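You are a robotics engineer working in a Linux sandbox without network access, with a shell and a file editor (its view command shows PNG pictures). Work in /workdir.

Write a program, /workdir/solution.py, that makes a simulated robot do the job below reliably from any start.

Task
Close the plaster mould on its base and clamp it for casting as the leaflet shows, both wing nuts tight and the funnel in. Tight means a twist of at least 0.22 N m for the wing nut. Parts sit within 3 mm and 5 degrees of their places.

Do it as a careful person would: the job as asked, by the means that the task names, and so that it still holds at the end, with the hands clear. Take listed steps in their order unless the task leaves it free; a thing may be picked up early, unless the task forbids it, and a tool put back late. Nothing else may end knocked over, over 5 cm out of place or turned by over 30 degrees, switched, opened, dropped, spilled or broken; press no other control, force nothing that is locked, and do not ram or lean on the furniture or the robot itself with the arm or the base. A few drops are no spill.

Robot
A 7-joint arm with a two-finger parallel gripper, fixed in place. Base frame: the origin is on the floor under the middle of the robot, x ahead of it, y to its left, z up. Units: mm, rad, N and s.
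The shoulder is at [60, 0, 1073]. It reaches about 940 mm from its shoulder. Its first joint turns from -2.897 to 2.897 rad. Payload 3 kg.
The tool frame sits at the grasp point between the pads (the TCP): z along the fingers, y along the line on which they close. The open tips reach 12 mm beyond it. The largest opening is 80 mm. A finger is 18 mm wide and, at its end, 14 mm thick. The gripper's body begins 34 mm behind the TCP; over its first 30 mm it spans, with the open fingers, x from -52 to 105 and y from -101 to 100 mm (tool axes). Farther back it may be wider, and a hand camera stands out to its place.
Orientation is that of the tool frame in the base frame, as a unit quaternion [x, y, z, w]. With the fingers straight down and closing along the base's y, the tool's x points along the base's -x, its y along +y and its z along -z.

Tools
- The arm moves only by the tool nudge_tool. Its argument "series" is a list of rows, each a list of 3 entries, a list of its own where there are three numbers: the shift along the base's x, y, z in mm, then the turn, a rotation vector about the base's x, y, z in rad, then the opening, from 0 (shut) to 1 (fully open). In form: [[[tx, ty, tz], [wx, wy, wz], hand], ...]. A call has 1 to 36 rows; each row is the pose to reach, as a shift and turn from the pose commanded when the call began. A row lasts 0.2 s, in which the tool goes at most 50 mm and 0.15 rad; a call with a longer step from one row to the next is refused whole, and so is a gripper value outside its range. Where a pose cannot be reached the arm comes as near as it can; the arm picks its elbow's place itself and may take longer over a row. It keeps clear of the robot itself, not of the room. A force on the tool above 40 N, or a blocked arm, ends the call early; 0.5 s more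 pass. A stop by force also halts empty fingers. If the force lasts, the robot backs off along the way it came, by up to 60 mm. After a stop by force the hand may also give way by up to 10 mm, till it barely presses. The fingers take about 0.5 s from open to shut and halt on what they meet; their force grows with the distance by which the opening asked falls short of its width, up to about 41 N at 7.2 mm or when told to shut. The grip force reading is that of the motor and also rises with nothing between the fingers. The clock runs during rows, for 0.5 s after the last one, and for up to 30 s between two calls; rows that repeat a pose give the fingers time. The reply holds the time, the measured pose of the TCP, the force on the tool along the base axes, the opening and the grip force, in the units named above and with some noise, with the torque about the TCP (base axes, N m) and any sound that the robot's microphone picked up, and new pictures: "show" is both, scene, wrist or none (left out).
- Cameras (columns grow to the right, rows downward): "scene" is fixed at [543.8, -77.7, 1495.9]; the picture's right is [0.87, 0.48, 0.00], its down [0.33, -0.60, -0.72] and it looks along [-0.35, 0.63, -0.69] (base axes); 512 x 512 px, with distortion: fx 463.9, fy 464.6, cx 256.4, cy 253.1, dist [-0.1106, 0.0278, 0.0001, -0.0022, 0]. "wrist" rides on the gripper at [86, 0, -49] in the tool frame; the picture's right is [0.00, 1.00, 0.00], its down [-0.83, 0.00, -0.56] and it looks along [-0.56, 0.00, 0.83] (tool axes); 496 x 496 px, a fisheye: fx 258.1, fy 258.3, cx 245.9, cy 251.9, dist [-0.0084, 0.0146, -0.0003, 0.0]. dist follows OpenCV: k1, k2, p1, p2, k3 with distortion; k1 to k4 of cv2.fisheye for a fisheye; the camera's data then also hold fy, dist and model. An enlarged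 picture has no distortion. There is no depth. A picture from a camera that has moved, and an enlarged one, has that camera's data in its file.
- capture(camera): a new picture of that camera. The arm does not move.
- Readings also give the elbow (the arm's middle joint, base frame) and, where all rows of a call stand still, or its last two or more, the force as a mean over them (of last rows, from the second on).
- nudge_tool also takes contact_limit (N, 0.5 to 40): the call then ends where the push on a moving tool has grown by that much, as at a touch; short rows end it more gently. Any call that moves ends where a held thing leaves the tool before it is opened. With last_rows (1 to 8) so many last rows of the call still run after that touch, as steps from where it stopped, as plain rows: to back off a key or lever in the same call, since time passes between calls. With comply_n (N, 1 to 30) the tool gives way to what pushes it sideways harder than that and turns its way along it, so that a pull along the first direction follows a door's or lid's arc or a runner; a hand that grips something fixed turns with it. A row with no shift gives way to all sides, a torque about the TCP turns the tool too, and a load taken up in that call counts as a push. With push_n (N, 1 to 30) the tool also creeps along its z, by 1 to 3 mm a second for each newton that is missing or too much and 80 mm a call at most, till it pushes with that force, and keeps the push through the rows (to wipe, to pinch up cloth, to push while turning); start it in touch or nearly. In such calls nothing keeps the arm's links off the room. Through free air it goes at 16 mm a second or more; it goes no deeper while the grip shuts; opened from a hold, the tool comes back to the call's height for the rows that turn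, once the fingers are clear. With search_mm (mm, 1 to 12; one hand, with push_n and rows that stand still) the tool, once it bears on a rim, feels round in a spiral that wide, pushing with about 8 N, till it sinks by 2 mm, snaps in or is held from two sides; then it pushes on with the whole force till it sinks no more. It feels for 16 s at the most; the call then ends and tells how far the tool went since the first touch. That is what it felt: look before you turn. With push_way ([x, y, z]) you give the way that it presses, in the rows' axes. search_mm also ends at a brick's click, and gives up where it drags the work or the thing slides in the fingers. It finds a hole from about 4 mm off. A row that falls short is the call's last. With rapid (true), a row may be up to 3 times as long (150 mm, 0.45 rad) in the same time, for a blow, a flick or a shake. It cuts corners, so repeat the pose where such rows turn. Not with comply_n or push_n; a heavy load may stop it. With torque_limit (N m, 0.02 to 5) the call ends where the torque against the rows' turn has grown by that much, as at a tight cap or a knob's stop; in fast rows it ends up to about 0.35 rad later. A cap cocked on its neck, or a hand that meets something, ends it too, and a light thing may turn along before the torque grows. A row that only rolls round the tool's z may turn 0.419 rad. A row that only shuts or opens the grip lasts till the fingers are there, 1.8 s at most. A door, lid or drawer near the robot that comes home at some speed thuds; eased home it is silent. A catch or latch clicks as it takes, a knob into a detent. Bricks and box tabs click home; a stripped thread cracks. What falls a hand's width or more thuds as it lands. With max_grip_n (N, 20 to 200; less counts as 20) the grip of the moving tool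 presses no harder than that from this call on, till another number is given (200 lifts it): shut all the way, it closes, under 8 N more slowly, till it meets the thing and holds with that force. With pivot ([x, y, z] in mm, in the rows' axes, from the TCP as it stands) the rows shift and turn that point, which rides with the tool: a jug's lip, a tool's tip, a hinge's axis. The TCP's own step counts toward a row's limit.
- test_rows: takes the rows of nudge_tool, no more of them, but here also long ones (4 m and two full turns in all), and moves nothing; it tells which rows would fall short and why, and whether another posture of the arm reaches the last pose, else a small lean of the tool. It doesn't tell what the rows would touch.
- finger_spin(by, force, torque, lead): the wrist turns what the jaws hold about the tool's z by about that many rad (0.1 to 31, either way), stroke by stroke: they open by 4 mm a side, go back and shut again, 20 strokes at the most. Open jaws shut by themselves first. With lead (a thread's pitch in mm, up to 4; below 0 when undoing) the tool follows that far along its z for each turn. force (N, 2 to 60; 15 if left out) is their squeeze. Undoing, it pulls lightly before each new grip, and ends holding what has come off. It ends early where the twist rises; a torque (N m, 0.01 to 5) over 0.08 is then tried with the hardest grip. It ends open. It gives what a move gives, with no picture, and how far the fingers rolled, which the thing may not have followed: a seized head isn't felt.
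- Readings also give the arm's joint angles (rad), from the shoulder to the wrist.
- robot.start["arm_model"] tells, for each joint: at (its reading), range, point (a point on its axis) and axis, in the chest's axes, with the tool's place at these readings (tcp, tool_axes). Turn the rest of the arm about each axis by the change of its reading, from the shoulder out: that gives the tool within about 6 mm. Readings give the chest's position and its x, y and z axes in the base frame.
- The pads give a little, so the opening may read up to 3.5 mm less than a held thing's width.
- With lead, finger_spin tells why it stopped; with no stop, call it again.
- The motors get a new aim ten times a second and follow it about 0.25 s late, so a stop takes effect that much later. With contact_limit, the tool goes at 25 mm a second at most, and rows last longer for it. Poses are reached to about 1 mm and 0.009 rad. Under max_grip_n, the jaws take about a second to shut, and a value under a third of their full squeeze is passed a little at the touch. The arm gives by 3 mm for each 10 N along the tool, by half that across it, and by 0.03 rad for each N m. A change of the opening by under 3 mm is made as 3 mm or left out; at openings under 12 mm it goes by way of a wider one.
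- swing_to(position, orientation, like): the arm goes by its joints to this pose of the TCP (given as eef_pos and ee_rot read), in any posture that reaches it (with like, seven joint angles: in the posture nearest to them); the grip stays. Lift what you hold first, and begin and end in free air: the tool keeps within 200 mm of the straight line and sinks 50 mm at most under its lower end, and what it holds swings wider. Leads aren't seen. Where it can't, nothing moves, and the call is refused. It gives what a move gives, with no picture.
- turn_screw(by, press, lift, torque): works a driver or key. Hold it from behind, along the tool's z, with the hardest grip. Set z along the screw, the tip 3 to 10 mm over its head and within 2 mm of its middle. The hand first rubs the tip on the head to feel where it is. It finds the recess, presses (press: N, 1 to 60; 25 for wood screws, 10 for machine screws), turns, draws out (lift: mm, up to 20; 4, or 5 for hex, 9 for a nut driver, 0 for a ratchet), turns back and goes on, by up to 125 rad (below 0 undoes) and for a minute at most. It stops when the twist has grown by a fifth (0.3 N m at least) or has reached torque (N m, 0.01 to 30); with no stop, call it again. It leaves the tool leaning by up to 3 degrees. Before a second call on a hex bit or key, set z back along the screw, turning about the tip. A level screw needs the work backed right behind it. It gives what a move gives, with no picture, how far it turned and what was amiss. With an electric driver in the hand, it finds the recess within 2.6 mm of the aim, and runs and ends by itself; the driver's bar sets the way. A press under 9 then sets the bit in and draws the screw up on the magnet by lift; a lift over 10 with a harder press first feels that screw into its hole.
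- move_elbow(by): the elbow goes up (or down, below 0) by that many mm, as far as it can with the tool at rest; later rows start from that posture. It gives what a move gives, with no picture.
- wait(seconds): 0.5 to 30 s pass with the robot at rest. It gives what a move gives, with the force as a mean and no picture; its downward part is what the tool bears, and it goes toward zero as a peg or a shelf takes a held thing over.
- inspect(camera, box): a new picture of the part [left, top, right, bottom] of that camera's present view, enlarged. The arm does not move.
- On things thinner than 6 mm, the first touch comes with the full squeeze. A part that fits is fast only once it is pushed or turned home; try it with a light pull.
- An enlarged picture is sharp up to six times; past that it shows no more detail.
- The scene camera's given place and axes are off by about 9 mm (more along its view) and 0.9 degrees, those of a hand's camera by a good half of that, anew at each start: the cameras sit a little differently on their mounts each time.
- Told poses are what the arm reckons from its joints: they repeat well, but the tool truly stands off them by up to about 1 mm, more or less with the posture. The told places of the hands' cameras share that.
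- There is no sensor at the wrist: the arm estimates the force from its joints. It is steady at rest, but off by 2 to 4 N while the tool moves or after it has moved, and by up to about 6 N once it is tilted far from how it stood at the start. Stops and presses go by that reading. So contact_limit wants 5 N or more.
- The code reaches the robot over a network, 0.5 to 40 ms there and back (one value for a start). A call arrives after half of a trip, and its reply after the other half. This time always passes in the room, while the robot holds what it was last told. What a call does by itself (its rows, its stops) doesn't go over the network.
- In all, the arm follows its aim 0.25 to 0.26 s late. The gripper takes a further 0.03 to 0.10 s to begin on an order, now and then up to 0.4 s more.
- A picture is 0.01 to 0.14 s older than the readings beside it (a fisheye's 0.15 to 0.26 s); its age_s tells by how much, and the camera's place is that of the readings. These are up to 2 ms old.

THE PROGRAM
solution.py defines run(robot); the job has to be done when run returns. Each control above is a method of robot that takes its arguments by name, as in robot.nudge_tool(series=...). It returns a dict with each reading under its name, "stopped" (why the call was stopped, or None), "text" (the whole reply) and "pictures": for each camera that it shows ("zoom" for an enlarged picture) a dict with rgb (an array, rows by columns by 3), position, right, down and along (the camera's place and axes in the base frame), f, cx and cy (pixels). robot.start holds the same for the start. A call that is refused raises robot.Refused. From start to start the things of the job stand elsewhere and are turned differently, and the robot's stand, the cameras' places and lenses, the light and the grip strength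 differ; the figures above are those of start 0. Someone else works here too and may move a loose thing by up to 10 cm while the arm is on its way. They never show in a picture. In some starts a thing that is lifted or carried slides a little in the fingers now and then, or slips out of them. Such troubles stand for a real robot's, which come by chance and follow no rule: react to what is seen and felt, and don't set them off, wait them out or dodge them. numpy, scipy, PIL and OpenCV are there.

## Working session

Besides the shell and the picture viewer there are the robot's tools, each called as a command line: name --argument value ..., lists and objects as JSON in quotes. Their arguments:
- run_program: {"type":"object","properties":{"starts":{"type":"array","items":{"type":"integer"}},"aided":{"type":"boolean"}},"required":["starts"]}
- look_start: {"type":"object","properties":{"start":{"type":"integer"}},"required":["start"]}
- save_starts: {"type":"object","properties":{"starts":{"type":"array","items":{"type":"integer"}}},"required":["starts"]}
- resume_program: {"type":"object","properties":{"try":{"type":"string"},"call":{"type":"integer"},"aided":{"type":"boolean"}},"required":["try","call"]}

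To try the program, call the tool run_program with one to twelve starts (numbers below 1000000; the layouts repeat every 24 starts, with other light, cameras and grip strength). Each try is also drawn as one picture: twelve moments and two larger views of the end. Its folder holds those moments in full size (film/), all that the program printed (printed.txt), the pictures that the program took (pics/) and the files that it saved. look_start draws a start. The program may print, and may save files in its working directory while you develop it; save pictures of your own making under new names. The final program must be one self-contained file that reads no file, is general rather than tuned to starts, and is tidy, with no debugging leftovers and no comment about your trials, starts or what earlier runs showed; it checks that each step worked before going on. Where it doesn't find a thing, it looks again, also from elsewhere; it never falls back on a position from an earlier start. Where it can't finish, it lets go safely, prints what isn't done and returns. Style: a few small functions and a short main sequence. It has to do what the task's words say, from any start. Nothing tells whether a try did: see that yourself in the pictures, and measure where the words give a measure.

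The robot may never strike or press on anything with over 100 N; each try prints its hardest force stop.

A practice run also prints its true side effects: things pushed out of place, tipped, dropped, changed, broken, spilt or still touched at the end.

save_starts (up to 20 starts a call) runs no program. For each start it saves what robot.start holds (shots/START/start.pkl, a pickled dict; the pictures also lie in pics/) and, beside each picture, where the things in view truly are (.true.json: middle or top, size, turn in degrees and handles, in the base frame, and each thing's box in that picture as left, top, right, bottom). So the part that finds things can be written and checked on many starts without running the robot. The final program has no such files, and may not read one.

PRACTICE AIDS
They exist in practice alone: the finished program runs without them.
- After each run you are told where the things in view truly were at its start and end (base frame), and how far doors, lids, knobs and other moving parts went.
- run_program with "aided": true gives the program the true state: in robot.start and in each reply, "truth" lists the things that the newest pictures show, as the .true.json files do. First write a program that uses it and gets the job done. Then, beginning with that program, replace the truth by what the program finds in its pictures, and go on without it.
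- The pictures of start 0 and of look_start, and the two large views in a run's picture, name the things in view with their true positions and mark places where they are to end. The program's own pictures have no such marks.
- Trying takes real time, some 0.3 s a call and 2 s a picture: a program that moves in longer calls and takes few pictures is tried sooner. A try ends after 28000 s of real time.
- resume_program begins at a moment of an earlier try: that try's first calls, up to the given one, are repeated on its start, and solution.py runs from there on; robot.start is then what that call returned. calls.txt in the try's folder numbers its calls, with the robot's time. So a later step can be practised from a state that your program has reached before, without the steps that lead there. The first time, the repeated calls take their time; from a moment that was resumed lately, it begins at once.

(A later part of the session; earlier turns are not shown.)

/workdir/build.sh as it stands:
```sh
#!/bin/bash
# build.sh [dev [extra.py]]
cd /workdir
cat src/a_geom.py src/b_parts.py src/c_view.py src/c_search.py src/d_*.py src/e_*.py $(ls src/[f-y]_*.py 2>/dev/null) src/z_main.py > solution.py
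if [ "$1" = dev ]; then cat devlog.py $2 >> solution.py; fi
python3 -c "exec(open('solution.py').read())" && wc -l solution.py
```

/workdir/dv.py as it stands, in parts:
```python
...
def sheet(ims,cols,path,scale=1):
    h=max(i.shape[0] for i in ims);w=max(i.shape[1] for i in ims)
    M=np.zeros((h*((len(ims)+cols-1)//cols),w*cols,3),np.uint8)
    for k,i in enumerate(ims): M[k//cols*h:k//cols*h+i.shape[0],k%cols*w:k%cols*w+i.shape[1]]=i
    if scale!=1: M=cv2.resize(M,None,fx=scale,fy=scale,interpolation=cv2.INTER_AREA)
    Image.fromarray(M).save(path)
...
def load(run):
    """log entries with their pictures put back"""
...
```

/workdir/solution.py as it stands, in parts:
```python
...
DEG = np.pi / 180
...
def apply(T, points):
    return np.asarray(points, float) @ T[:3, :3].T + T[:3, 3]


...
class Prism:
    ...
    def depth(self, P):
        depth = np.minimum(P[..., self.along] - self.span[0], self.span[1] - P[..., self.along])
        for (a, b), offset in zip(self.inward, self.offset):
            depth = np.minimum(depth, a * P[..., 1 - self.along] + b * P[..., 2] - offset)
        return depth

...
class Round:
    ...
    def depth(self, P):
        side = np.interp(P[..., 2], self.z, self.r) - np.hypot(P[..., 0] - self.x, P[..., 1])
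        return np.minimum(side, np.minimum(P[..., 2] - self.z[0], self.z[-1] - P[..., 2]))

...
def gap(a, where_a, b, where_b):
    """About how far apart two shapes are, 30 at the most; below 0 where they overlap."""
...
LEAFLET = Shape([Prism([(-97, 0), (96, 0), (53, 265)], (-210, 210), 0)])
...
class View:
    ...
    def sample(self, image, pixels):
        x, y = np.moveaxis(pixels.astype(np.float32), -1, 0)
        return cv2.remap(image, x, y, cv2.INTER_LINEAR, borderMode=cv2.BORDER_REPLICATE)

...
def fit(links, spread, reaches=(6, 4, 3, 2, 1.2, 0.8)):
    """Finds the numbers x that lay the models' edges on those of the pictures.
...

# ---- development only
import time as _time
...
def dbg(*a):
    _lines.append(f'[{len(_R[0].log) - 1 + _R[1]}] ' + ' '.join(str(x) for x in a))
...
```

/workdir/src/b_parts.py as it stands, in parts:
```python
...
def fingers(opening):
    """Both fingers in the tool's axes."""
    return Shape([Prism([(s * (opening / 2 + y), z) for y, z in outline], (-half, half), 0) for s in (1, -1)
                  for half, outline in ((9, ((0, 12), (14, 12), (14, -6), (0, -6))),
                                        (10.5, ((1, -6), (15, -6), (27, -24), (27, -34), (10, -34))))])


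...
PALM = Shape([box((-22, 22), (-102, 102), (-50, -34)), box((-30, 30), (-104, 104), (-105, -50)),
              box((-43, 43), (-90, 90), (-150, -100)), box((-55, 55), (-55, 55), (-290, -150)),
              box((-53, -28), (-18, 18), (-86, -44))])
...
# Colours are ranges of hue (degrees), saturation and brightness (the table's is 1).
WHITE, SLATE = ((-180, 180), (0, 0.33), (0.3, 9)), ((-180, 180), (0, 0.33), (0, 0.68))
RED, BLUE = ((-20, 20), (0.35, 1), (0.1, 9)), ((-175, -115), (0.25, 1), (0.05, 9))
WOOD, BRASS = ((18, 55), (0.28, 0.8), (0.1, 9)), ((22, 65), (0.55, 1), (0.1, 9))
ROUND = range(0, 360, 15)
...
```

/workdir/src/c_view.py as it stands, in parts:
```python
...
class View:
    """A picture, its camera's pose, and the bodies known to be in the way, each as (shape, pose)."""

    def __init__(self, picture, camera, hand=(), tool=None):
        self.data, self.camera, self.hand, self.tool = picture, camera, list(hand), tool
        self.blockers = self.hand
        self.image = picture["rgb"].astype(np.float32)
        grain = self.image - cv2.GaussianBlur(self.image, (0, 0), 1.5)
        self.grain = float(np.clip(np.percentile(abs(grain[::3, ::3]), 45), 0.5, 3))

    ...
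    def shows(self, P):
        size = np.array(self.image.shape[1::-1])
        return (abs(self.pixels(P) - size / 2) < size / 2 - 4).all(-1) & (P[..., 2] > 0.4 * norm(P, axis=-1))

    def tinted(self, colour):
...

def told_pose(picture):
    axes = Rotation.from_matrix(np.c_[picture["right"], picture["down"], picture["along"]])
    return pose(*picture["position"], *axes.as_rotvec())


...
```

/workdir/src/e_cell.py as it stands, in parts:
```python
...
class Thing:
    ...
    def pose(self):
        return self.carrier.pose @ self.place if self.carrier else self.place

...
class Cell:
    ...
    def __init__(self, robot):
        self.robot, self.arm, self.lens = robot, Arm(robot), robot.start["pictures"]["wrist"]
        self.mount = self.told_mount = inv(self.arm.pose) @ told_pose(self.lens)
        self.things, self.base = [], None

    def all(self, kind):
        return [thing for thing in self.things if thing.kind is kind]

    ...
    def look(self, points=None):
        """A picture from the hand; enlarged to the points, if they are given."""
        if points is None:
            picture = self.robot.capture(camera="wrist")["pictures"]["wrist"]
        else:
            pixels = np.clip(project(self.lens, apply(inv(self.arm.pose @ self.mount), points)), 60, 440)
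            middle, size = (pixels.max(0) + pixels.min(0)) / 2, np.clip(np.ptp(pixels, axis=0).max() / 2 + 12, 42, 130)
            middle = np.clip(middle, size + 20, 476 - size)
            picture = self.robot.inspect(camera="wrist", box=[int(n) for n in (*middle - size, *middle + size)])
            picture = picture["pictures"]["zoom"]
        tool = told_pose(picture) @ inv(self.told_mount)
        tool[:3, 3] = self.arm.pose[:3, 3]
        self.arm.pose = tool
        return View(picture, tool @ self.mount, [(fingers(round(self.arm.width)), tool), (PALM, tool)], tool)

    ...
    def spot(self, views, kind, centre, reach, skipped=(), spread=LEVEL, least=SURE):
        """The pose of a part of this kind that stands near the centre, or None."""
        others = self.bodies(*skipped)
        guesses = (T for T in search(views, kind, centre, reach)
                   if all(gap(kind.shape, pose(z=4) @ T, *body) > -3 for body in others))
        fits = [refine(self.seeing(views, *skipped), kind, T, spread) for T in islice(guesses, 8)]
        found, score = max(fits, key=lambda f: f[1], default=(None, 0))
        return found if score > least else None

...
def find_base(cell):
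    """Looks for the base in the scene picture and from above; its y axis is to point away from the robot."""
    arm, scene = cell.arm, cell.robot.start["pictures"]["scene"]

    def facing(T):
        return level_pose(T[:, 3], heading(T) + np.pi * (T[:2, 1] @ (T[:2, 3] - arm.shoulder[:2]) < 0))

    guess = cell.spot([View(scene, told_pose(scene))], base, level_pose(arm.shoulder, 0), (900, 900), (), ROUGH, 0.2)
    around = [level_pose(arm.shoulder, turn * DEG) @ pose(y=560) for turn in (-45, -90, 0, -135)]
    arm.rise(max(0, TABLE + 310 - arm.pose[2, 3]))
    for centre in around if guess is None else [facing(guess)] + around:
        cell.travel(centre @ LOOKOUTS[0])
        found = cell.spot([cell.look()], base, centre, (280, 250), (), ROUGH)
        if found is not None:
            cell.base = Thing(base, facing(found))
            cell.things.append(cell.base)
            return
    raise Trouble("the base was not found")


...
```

```bash
cd /workdir && cat runs/008_start2/dbg.txt | head -24; for s in 4 6 9 10 11; do echo == $s; grep spot runs/008_start$s/dbg.txt | head -15 | cut -c1-75; done; tail -1 runs/008_start*/dbg.txt | grep cpu
```

```text
[0] spot base 1 0.76 next 0.32 [352.5 561.3 776. ] yaw 134.7 tilt 0.9 
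[3] spot base 1 0.69 next 0.33 [322.7 564.8 765.9] yaw -45.4 tilt 0.5 
[19] spot leaflet 3 0.42 next 0.40 [-88.7 325.  -15.6] yaw 0.8 tilt 0.0 
[19] spot bar 3 0.85 next 0.47 [ 106.6 -151.6  -15.6] yaw 174.8 tilt 0.0 
[19] spot rest 3 0.73 next 0.52 [-229.8  -28.6  -15.6] yaw 170.5 tilt 0.0 
[19] spot mould half 3 0.83 next 0.80 [-240.5  116.4  -15.6] yaw 89.0 tilt 0.0 
[19] spot mould half 3 0.80 next 0.36 [192.2  55.5 -15.6] yaw -19.2 tilt 0.0 
[19] spot yoke 3 0.84 next 0.75 [310.8 -73.5 -15.6] yaw 138.8 tilt 0.0 
[19] spot yoke 3 0.75 next 0.53 [199.2 -49.2 -15.6] yaw 78.4 tilt 0.0 
[19] spot collar 3 0.70 next 0.29 [ -69.9 -134.1  -15.6] yaw -0.0 tilt 0.0 
[19] spot plug 3 0.73 next 0.36 [ 15.6 140.  -15.6] yaw -0.0 tilt 0.0 
[19] spot funnel 3 0.57 next 0.32 [-278.9  -20.4   14.4] yaw 170.5 tilt 0.0 
[19] spot wing nut 3 0.77 next 0.66 [-170.7  -38.3   14.4] yaw -99.6 tilt 0.0 
[19] spot wing nut 3 0.32 next 0.17 [-171.3  -37.6   14.4] yaw -119.2 tilt 0.0 NONE
[19] spot wing nut 3 0.32 next 0.17 [-171.3  -37.6   14.4] yaw -119.2 tilt 0.0 NONE
[21] spot wing nut 4 0.32 next 0.16 [-171.3  -37.6   14.4] yaw -119.2 tilt 0.0 NONE
[23] spot wing nut 5 0.21 next 0.14 [-170.5  -37.8   14.4] yaw -119.2 tilt 0.0 NONE
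[25] spot wing nut 6 0.21 next 0.14 [-170.5  -37.8   14.4] yaw -119.2 tilt 0.0 NONE
[27] spot wing nut 7 0.19 next 0.14 [-170.6  -37.7   14.4] yaw -117.9 tilt 0.0 NONE
[29] spot wing nut 8 0.19 next 0.11 [-170.2  -38.2   14.4] yaw -115.6 tilt 0.0 NONE
[31] spot wing nut 9 0.19 next 0.11 [-170.2  -38.2   14.4] yaw -115.6 tilt 0.0 NONE
[31] Traceback (most recent call last):
  File "solution.py", line 756, in run
    try: globals().get('trial', _run)(robot)
== 4
[0] spot base 1 0.76 next 0.35 [369.  529.8 772.7] yaw 135.2 tilt 0.4 
[3] spot base 1 0.66 next 0.33 [355.4 529.1 767.2] yaw 134.5 tilt 1.1 
[19] spot leaflet 3 0.35 next 0.32 [-34.1 310.5 -15. ] yaw -3.9 tilt 0.0 NO
[19] spot bar 3 0.56 next 0.33 [  16.7 -130.8  -15. ] yaw 5.4 tilt 0.0 
[19] spot rest 3 0.03 next 0.03 [   3.6 -172.7  -15. ] yaw 3.1 tilt 0.0 NON
[19] spot mould half 3 0.70 next 0.65 [343.3  60.3 -15. ] yaw -8.6 tilt 0.0
[19] spot mould half 3 0.65 next 0.49 [-276.    70.6  -15. ] yaw -26.7 tilt
[19] spot yoke 3 0.60 next 0.55 [190.5 -61.1 -15. ] yaw 59.2 tilt 0.0 
[19] spot yoke 3 0.55 next 0.44 [210.5  92.8 -15. ] yaw 25.0 tilt 0.0 
[19] spot collar 3 0.63 next 0.40 [-298.7 -127.4  -15. ] yaw -0.0 tilt 0.0 
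[19] spot plug 3 0.63 next 0.35 [-161.9 -112.1  -15. ] yaw -0.0 tilt 0.0 
[19] spot leaflet 3 0.35 next 0.32 [-34.1 310.5 -15. ] yaw -3.9 tilt 0.0 NO
[19] spot rest 3 0.03 next 0.03 [   3.6 -172.7  -15. ] yaw 3.1 tilt 0.0 NON
[21] spot leaflet 4 0.40 next 0.36 [-34.6 316.3 -15. ] yaw -3.0 tilt 0.0 
[21] spot rest 4 0.03 next 0.03 [   7.3 -172.5  -15. ] yaw 3.1 tilt 0.0 NON
== 6
[0] spot base 1 0.71 next 0.25 [448.6 592.6 749.6] yaw 136.2 tilt 0.6 
[3] spot base 1 0.71 next 0.28 [431.6 598.9 766.4] yaw -44.7 tilt 0.4 
[19] spot leaflet 3 0.45 next 0.44 [  3.  325.4 -16. ] yaw 2.8 tilt 0.0 
[19] spot bar 3 0.80 next 0.46 [  92.4 -142.3  -16. ] yaw 169.3 tilt 0.0 
[19] spot rest 3 0.75 next 0.57 [-197.7  -64.8  -16. ] yaw -1.0 tilt 0.0 
[19] spot mould half 3 0.81 next 0.80 [256.8 110.6 -16. ] yaw 155.1 tilt 0.
[19] spot mould half 3 0.80 next 0.30 [-275.1   94.8  -16. ] yaw -150.3 til
[19] spot yoke 3 0.80 next 0.78 [181.6 -78.5 -16. ] yaw 90.3 tilt 0.0 
[19] spot yoke 3 0.78 next 0.56 [287.4 -47.  -16. ] yaw -0.5 tilt 0.0 
[19] spot collar 3 0.73 next 0.33 [-260.  -198.4  -16. ] yaw -0.0 tilt 0.0 
[19] spot plug 3 0.78 next 0.36 [-102.  -143.7  -16. ] yaw -0.0 tilt 0.0 
[19] spot funnel 3 0.63 next 0.30 [-248.   -63.8   14. ] yaw -1.0 tilt 0.0 
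[19] spot wing nut 3 0.71 next 0.59 [-137.9  -65.6   14. ] yaw 89.2 tilt 0.
[19] spot wing nut 3 0.34 next 0.24 [-138.  -66.   14.] yaw 70.3 tilt 0.0 N
[19] spot wing nut 3 0.34 next 0.24 [-138.  -66.   14.] yaw 70.3 tilt 0.0 N
== 9
[0] spot base 1 0.73 next 0.44 [467.4 558.1 762.3] yaw 133.8 tilt 0.1 
[3] spot base 1 0.66 next 0.28 [460.8 566.7 776. ] yaw -45.1 tilt 0.3 
[19] spot leaflet 3 0.44 next 0.39 [ 13.  306.2 -17.5] yaw -5.8 tilt 0.0 
[19] spot bar 3 0.82 next 0.46 [   9.  -147.3  -17.5] yaw 10.0 tilt 0.0 
[19] spot rest 3 0.73 next 0.47 [-226.6  -30.3  -17.5] yaw 164.3 tilt 0.0 
[19] spot mould half 3 0.80 next 0.78 [ -0.3 109.4 -17.5] yaw -1.8 tilt 0.0
[19] spot mould half 3 0.78 next 0.23 [-239.3   83.8  -17.5] yaw -56.8 tilt
[19] spot yoke 3 0.75 next 0.70 [296.2 -74.7 -17.5] yaw 88.6 tilt 0.0 
[19] spot yoke 3 0.70 next 0.49 [168.1 -25.7 -17.5] yaw 139.3 tilt 0.0 
[19] spot collar 3 0.64 next 0.39 [-325.6 -131.6  -17.5] yaw 0.0 tilt 0.0 
[19] spot plug 3 0.71 next 0.40 [-182.7 -128.8  -17.5] yaw 0.0 tilt 0.0 
[19] spot funnel 3 0.56 next 0.29 [-274.2  -16.6   12.5] yaw 164.3 tilt 0.0
[19] spot wing nut 3 0.75 next 0.60 [-168.8  -46.4   12.5] yaw -105.7 tilt 
[19] spot wing nut 3 0.21 next 0.12 [-169.1  -46.2   12.5] yaw -123.5 tilt 
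[19] spot wing nut 3 0.21 next 0.12 [-169.1  -46.2   12.5] yaw -123.5 tilt 
== 10
[0] spot base 1 0.72 next 0.25 [414.9 494.3 766.3] yaw 134.6 tilt 0.6 
[3] spot base 1 0.50 next 0.40 [394.  489.3 770.6] yaw -45.5 tilt 0.4 
[19] spot leaflet 3 0.70 next 0.51 [-57.8 302.4 -16.1] yaw -7.1 tilt 0.0 
[19] spot bar 3 0.80 next 0.44 [  68.4 -145.   -16.1] yaw 8.1 tilt 0.0 
[19] spot rest 3 0.73 next 0.56 [-205.7    1.6  -16.1] yaw 176.5 tilt 0.0 
[19] spot mould half 3 0.75 next 0.72 [-163.7  115.1  -16.1] yaw 115.1 tilt
[19] spot mould half 3 0.72 next 0.22 [260.3 171.8 -16.1] yaw 71.3 tilt 0.0
[19] spot yoke 3 0.74 next 0.69 [292.9 -76.8 -16.1] yaw 121.2 tilt 0.0 
[19] spot yoke 3 0.69 next 0.47 [156.3  20.7 -16.1] yaw 145.2 tilt 0.0 
[19] spot collar 3 0.64 next 0.28 [-324.   -87.6  -16.1] yaw 0.0 tilt 0.0 
[19] spot plug 3 0.66 next 0.38 [-301.6   81.4  -16.1] yaw -0.0 tilt 0.0 
[19] spot funnel 3 0.53 next 0.29 [-255.1    4.5   13.9] yaw 176.5 tilt 0.0
[19] spot wing nut 3 0.71 next 0.59 [-145.8   -1.9   13.9] yaw -91.9 tilt 0
[19] spot wing nut 3 0.49 next 0.19 [-144.6   -2.1   13.9] yaw -87.7 tilt 0
== 11
[0] spot base 1 0.75 next 0.26 [361.8 515.1 758.2] yaw 134.9 tilt 0.9 
[3] spot base 1 0.68 next 0.24 [362.6 525.7 770.8] yaw -45.3 tilt 0.7 
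[19] spot leaflet 3 0.50 next 0.31 [-94.7 300.9 -16.1] yaw 3.7 tilt 0.0 
[19] spot bar 3 0.82 next 0.46 [   0.8 -140.5  -16.1] yaw 170.6 tilt 0.0 
[19] spot rest 3 0.75 next 0.53 [-247.8  -21.   -16.1] yaw 2.6 tilt 0.0 
[19] spot mould half 3 0.72 next 0.71 [269.2  58.1 -16.1] yaw -161.6 tilt 0
[19] spot mould half 3 0.71 next 0.49 [-199.2   93.9  -16.1] yaw -41.2 tilt
[19] spot yoke 3 0.79 next 0.66 [ 211.2 -133.7  -16.1] yaw 121.4 tilt 0.0 
[19] spot yoke 3 0.66 next 0.43 [163.3  41.1 -16.1] yaw 151.7 tilt 0.0 
[19] spot collar 3 0.70 next 0.35 [-262.2  -97.7  -16.1] yaw 0.0 tilt 0.0 
[19] spot plug 3 0.77 next 0.40 [-185.4 -152.5  -16.1] yaw -0.0 tilt 0.0 
[19] spot funnel 3 0.59 next 0.31 [-297.   -23.2   13.9] yaw 2.6 tilt 0.0 
[19] spot wing nut 3 0.74 next 0.64 [-187.8  -18.    13.9] yaw 93.6 tilt 0.
[19] spot wing nut 3 0.22 next 0.15 [-188.1  -18.    13.9] yaw 73.5 tilt 0.
[19] spot wing nut 3 0.22 next 0.15 [-188.1  -18.    13.9] yaw 73.5 tilt 0.tail: option used in invalid context -- 1
```

```bash
cd /workdir && python3 - <<'E'
from dv import *
ims=[]
for st in (4,2,10,11):
    L=load(f'008_start{st}')
    P=[p for n,k,r in L[1:] for c,p in r['pictures'].items()]
    ims+=[P[7]['rgb'],P[3]['rgb']]
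    for p in P[2:9]:
        im=p['rgb'].reshape(-1,3).astype(float); v=im.mean(1); lo,hi=np.percentile(v,[65,85]); m=im[(v>=lo)&(v<=hi)].mean(0); print(m.round(),end='')
    print()
sheet(ims,4,'v/a.png',.8)
E
```

```text
[236. 217. 182.][225. 205. 172.][223. 206. 172.][214. 197. 165.][222. 204. 171.][238. 219. 184.][236. 216. 181.]
[181. 182. 170.][165. 166. 154.][178. 180. 167.][183. 185. 173.][191. 191. 178.][211. 212. 197.][193. 194. 180.]
[210. 208. 187.][171. 169. 152.][186. 185. 167.][164. 162. 145.][207. 205. 186.][191. 190. 172.][184. 181. 163.]
[189. 191. 180.][180. 181. 170.][192. 194. 182.][190. 191. 180.][190. 191. 179.][197. 198. 186.][182. 183. 172.]
```

View /workdir/v/a.png

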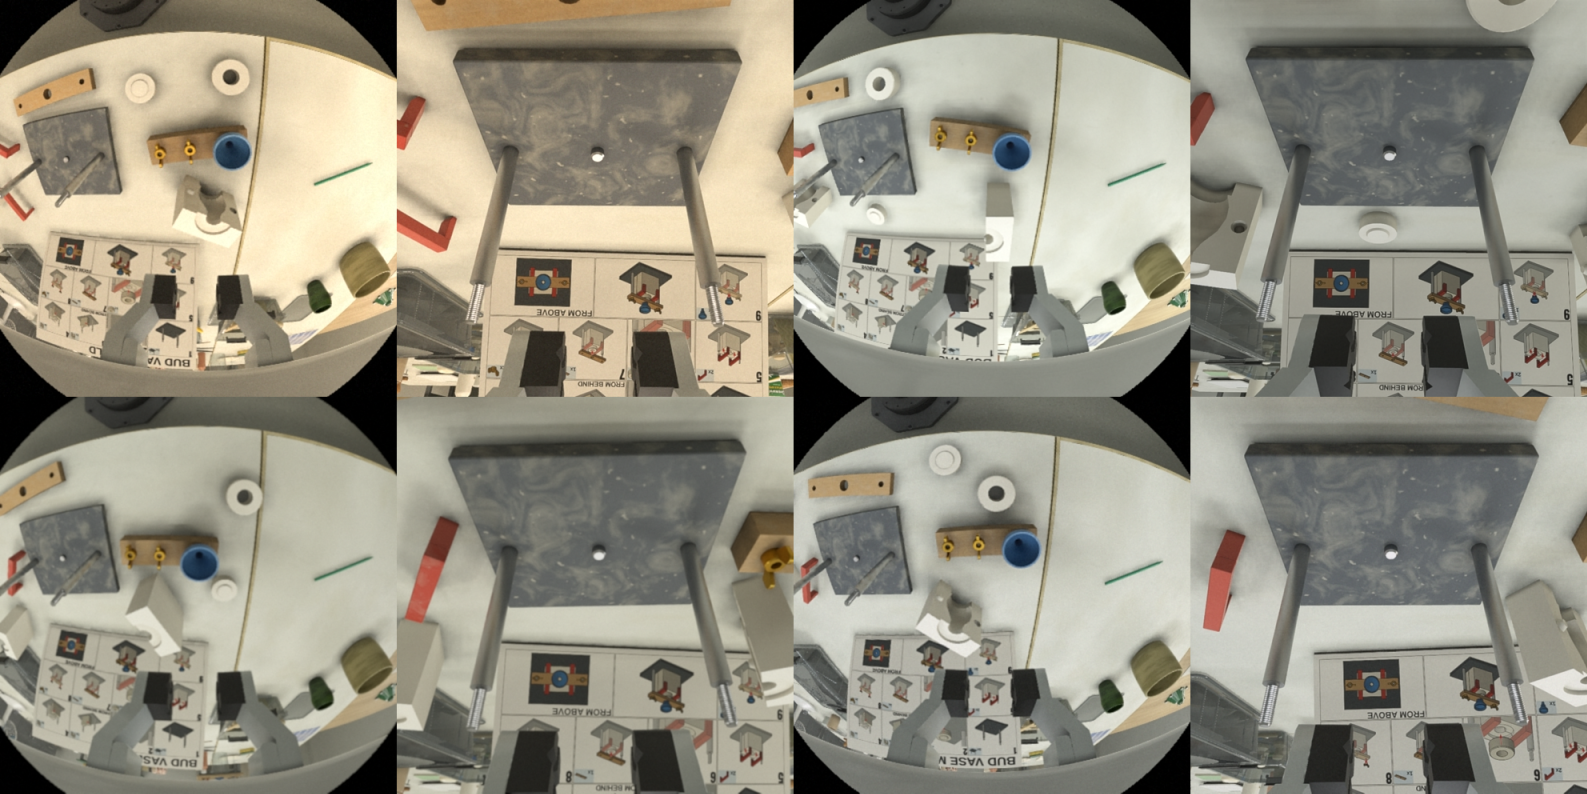

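```bash
cd /workdir && python3 - <<'E'
s=open('src/c_view.py').read()
s=s.replace('''    def __init__(self, picture, camera, hand=(), tool=None):
        self.data, self.camera, self.hand, self.tool = picture, camera, list(hand), tool
        self.blockers = self.hand
        self.image = picture["rgb"].astype(np.float32)
''','''    def __init__(self, picture, camera, white, tool=None, opening=0):
        self.data, self.camera, self.tool, self.clear_side = picture, camera, tool, np.array([0, 0, 1])
        self.blockers = self.hand = [] if tool is None else [(fingers(round(opening)), tool)]
        if tool is not None:
            self.clear_side = np.cross(*apply(inv(camera) @ tool, [(22, 50, -32), (22, -50, -32)]))
        self.image = (picture["rgb"] / white).astype(np.float32)
''')
s=s.replace('''        return (abs(self.pixels(P) - size / 2) < size / 2 - 4).all(-1) & (P[..., 2] > 0.4 * norm(P, axis=-1))
''','''        inside = (abs(self.pixels(P) - size / 2) < size / 2 - 4).all(-1)
        return inside & (P[..., 2] > 0.4 * norm(P, axis=-1)) & (P @ self.clear_side > 0)
''')
s=s.replace('''def told_pose(picture):''','''def colour_cast(picture):
    """The colour that the light and the camera give to the white table."""
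    pixels = picture["rgb"].reshape(-1, 3)
    pixels = pixels[pixels.max(1) < 252]
    low, high = np.percentile(pixels.sum(1), (65, 90))
    white = np.median(pixels[(pixels.sum(1) >= low) & (pixels.sum(1) <= high)], axis=0)
    return white / white.mean()


def told_pose(picture):''')
open('src/c_view.py','w').write(s)

s=open('src/e_cell.py').read()
s=s.replace('''        return View(picture, tool @ self.mount, [(fingers(round(self.arm.width)), tool), (PALM, tool)], tool)''','''        self.white = colour_cast(picture) if self.base is None else self.white
        return View(picture, tool @ self.mount, self.white, tool, self.arm.width)''')
s=s.replace("self.things, self.base = [], None","self.things, self.base, self.white = [], None, None")
s=s.replace("View(scene, told_pose(scene))","View(scene, told_pose(scene), colour_cast(scene))")
s=s.replace('''                   if all(gap(kind.shape, pose(z=4) @ T, *body) > -3 for body in others))''','''                   if all(np.mean(shape.depth(apply(inv(where) @ T, kind.shape.core)) > 1) < 0.04 for shape, where in others))''')
open('src/e_cell.py','w').write(s)

s=open('src/b_parts.py').read()
s=s.replace('WOOD, BRASS = ((18, 55), (0.28, 0.8), (0.1, 9)), ((22, 65), (0.55, 1), (0.1, 9))','WOOD, BRASS = ((10, 50), (0.24, 0.75), (0.1, 9)), ((18, 65), (0.5, 1), (0.1, 9))')
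s=s.replace("WHITE, SLATE = ((-180, 180), (0, 0.33), (0.3, 9)), ((-180, 180), (0, 0.33), (0, 0.68))","WHITE, SLATE = ((-180, 180), (0, 0.22), (0.3, 9)), ((-180, 180), (0, 0.35), (0, 0.68))")
s=s.replace("RED, BLUE = ((-20, 20), (0.35, 1), (0.1, 9))","RED, BLUE = ((-20, 15), (0.3, 1), (0.1, 9))")
open('src/b_parts.py','w').write(s)
E
cat > replay.py <<'E'
"""replay.py RUN...: runs solution.py against the logged replies of a run (same call order), prints dbg."""
import sys, os, dv
class End(BaseException): pass
class Fake:
    class Refused(Exception): pass
    def __init__(s, L): s.L = L; s.start = L[0][2]; s.i = 0
    def __getattr__(s, name):
        def g(**k):
            s.i += 1
            if s.i >= len(s.L) or s.L[s.i][0] != name: raise End(f'log ends or differs at {s.i}: {name}')
            return s.L[s.i][2]
        return g
for run in sys.argv[1:]:
    os.chdir('/workdir'); L = dv.load(run); G = {}; exec(compile(open('solution.py').read(), 'solution.py', 'exec'), G)
    d = f'/tmp/rp/{run}'; os.system(f'rm -rf {d}; mkdir -p {d}'); os.chdir(d)
    print('==', run); G['run'](Fake(L)); print(open('dbg.txt').read())
    print([(t['centre'], t['yaw']) for n, k, r in L for t in r.get('truth') or [] if t['name'] in ('leaflet',)][:1])
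E
./build.sh dev; (python3 replay.py 008_start{2,4,6} > v/o1.txt 2>&1 &  python3 replay.py 008_start{9,10,11} > v/o2.txt 2>&1; wait); cat v/o1.txt v/o2.txt | grep -E "==|leaflet|NONE|nut|rest|cpu|^\[\(|True|Err|End" | cut -c1-90
```

```text
772 solution.py
== 008_start2
True [ 83.7   0.5 -48.3] [325.6 565.3 765.6]
[19] spot leaflet 3 0.39 next 0.36 [-51.9 297.9 -15.6] yaw -0.5 tilt 0.0 NONE
[19] spot rest 3 0.73 next 0.00 [-229.8  -28.6  -15.6] yaw 170.5 tilt 0.0 
[19] spot wing nut 3 0.77 next 0.66 [-170.7  -38.3   14.4] yaw -99.7 tilt 0.0 
[19] spot wing nut 3 0.79 next 0.63 [-218.1  -30.5   14.4] yaw -99.6 tilt 0.0 
[19] spot leaflet 3 0.42 next 0.37 [-52.2 298.3 -15.6] yaw -0.7 tilt 0.0 
[19] cpu 24
[([505.0, 824.0, 883.0], -45.0)]
== 008_start4
True [ 88.5   0.2 -44.8] [359.4 529.9 765.1]
[19] spot leaflet 3 0.39 next 0.37 [-34.5 314.5 -15.1] yaw -2.5 tilt 0.0 NONE
[19] spot rest 3 0.64 next 0.01 [-250.5  -16.2  -15.1] yaw 7.0 tilt 0.0 
[19] spot wing nut 3 0.63 next 0.52 [-191.3   -8.5   14.9] yaw 96.5 tilt 0.0 
[19] spot wing nut 3 0.65 next 0.54 [-238.8  -14.7   14.9] yaw 96.2 tilt 0.0 
[19] spot leaflet 3 0.39 next 0.37 [-34.5 314.5 -15.1] yaw -2.5 tilt 0.0 NONE
[21] spot leaflet 4 0.40 next 0.35 [-34.6 316.3 -15.1] yaw -2.9 tilt 0.0 NONE
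[23] spot leaflet 5 0.49 next 0.36 [-41.4 317.  -15.1] yaw -2.9 tilt 0.0 
[23] cpu 28
[([558.0, 786.0, 883.0], -48.0)]
== 008_start6
True [ 86.2   4.1 -47.6] [431.2 600.8 766. ]
[19] spot leaflet 3 0.46 next 0.46 [ 76.5 328.8 -16. ] yaw 2.6 tilt 0.0 
[19] spot rest 3 0.75 next 0.56 [-197.7  -64.8  -16. ] yaw -1.0 tilt 0.0 
[19] spot wing nut 3 0.72 next 0.59 [-137.9  -65.6   14. ] yaw 89.2 tilt 0.0 
[19] spot wing nut 3 0.74 next 0.61 [-186.   -64.8   14. ] yaw 89.1 tilt 0.0 
[19] cpu 24
[([661.0, 807.0, 883.0], -43.0)]
== 008_start9
True [ 79.7  -5.  -39.6] [466.6 565.8 767.5]
[19] spot leaflet 3 0.44 next 0.39 [ 13.  306.2 -17.5] yaw -5.8 tilt 0.0 
[19] spot rest 3 0.72 next 0.47 [-226.7  -30.3  -17.5] yaw 164.3 tilt 0.0 
[19] spot wing nut 3 0.75 next 0.60 [-168.8  -46.5   12.5] yaw -105.7 tilt 0.0 
[19] spot wing nut 3 0.71 next 0.58 [-214.9  -33.6   12.5] yaw -106.4 tilt 0.0 
[19] cpu 22
[([700.0, 765.0, 883.0], -51.0)]
== 008_start10
True [ 80.4   1.6 -40.3] [395.6 494.2 766.1]
[19] spot leaflet 3 0.70 next 0.51 [-57.8 302.4 -16.1] yaw -7.1 tilt 0.0 
[19] spot rest 3 0.74 next 0.52 [-205.7    1.6  -16.1] yaw 176.5 tilt 0.0 
[19] spot wing nut 3 0.71 next 0.59 [-145.8   -1.9   13.9] yaw -91.8 tilt 0.0 
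[19] spot wing nut 3 0.71 next 0.63 [-193.9    1.    13.9] yaw -93.8 tilt 0.0 
[19] cpu 24
[([570.0, 751.0, 883.0], -52.0)]
== 008_start11
True [ 82.1  -1.3 -43.9] [360.1 530.6 766.1]
[19] spot leaflet 3 0.66 next 0.31 [-105.5  300.6  -16.1] yaw 4.3 tilt 0.0 
[19] spot rest 3 0.75 next 0.53 [-247.8  -21.   -16.1] yaw 2.6 tilt 0.0 
[19] spot wing nut 3 0.74 next 0.64 [-187.8  -18.    13.9] yaw 93.6 tilt 0.0 
[19] spot wing nut 3 0.72 next 0.58 [-235.6  -20.5   13.9] yaw 92.8 tilt 0.0 
[19] cpu 22
[([500.0, 819.0, 883.0], -41.0)]
```

```bash
cd /workdir && cat > t10.py <<'E'
exec(open('solution.py').read().split('# ---- development only')[0])
from dv import *
L=pickle.load(open('runs/003_start1/log.pkl','rb')); C=np.load('C1.npy')
V=[View(e['pic'],told_pose(e['pic'])@C,np.ones(3)) for e in L[:4]]
P=pose(598,758,750,rz=-59*DEG)
x,s=fit([(v,LEAFLET,lambda x,v=v:inv(v.camera)@P@pose(x[0],x[1],rz=x[2])) for v in V],[3,3,.02]); P=P@pose(x[0],x[1],rz=x[2]); print(x,s)
ims=[]
for v in V[:2]:
    X,S=np.meshgrid(np.arange(-220,220,.5),np.arange(1.03,-.03,-.5/304.5))
    im=v.sample(v.image,v.pixels(apply(inv(v.camera)@P,np.stack([X,-97+150*S,265*S],-1)))).astype(np.uint8).copy()
    for t in np.arange(0,1.01,.1): cv2.putText(im,'- %.1f'%t,(0,int((1.03-t)*609)+4),0,.4,(255,0,255))
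    for t in range(-200,201,50): cv2.putText(im,'|%d'%t,(int((t+220)*2)-1,640),0,.4,(255,0,255))
    ims.append(im)
sheet(ims,2,'v/a.png')
sheet([e['pic']['rgb'] for e in L[1:4]],3,'v/b.png')
E
python3 t10.py
```

```text
[ 2.1  -0.66 -0.  ] 0.525916930020659
```

View /workdir/v/a.png

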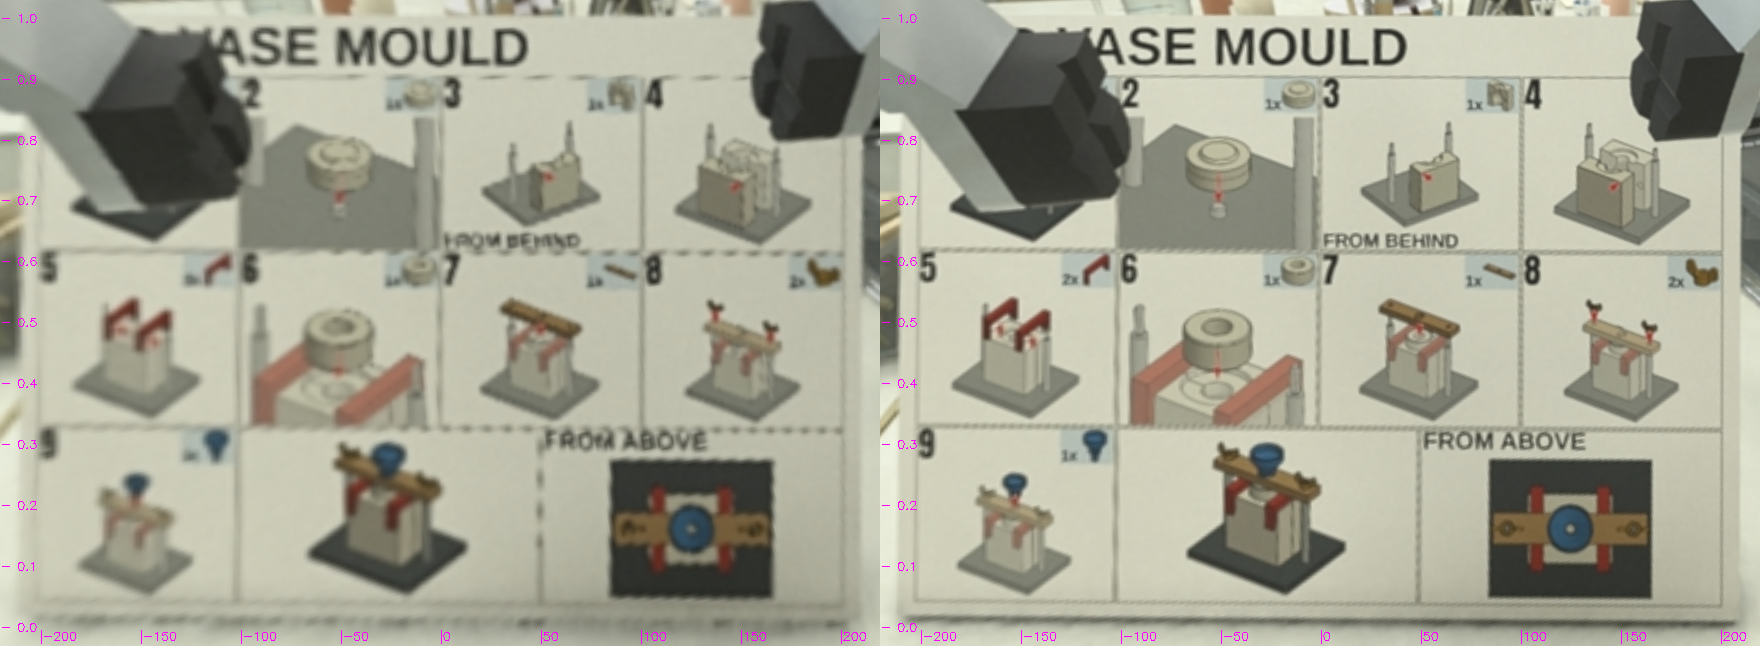

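```bash
cd /workdir && cat >> t10.py <<'E'
ims=[]
for v in V[1:]:
    X,S=np.meshgrid(np.arange(75,175,.125),np.arange(.3,.03,-.125/304.5))
    Q=apply(inv(v.camera)@P,np.stack([X,-97+150*S,265*S],-1))
    if v.shows(Q).mean()>.9: ims.append(v.sample(v.image,v.pixels(Q)).astype(np.uint8))
sheet(ims[-2:],2,'v/a.png')
E
python3 t10.py; cat start0/pics/000_scene.json | head -c 600
```

```text
[ 2.1  -0.66 -0.  ] 0.525916930020659
{"position": [543.8, -77.7, 1495.9], "right": [0.8746, 0.4848, 0.0], "down": [0.3342, -0.6029, -0.7244], "along": [-0.3512, 0.6336, -0.6894], "f": 463.9, "cx": 256.4, "cy": 253.1, "fy": 464.6, "dist": [-0.1106, 0.0278, 0.0001, -0.0022, 0], "model": "radial", "age_s": 0.024}
```

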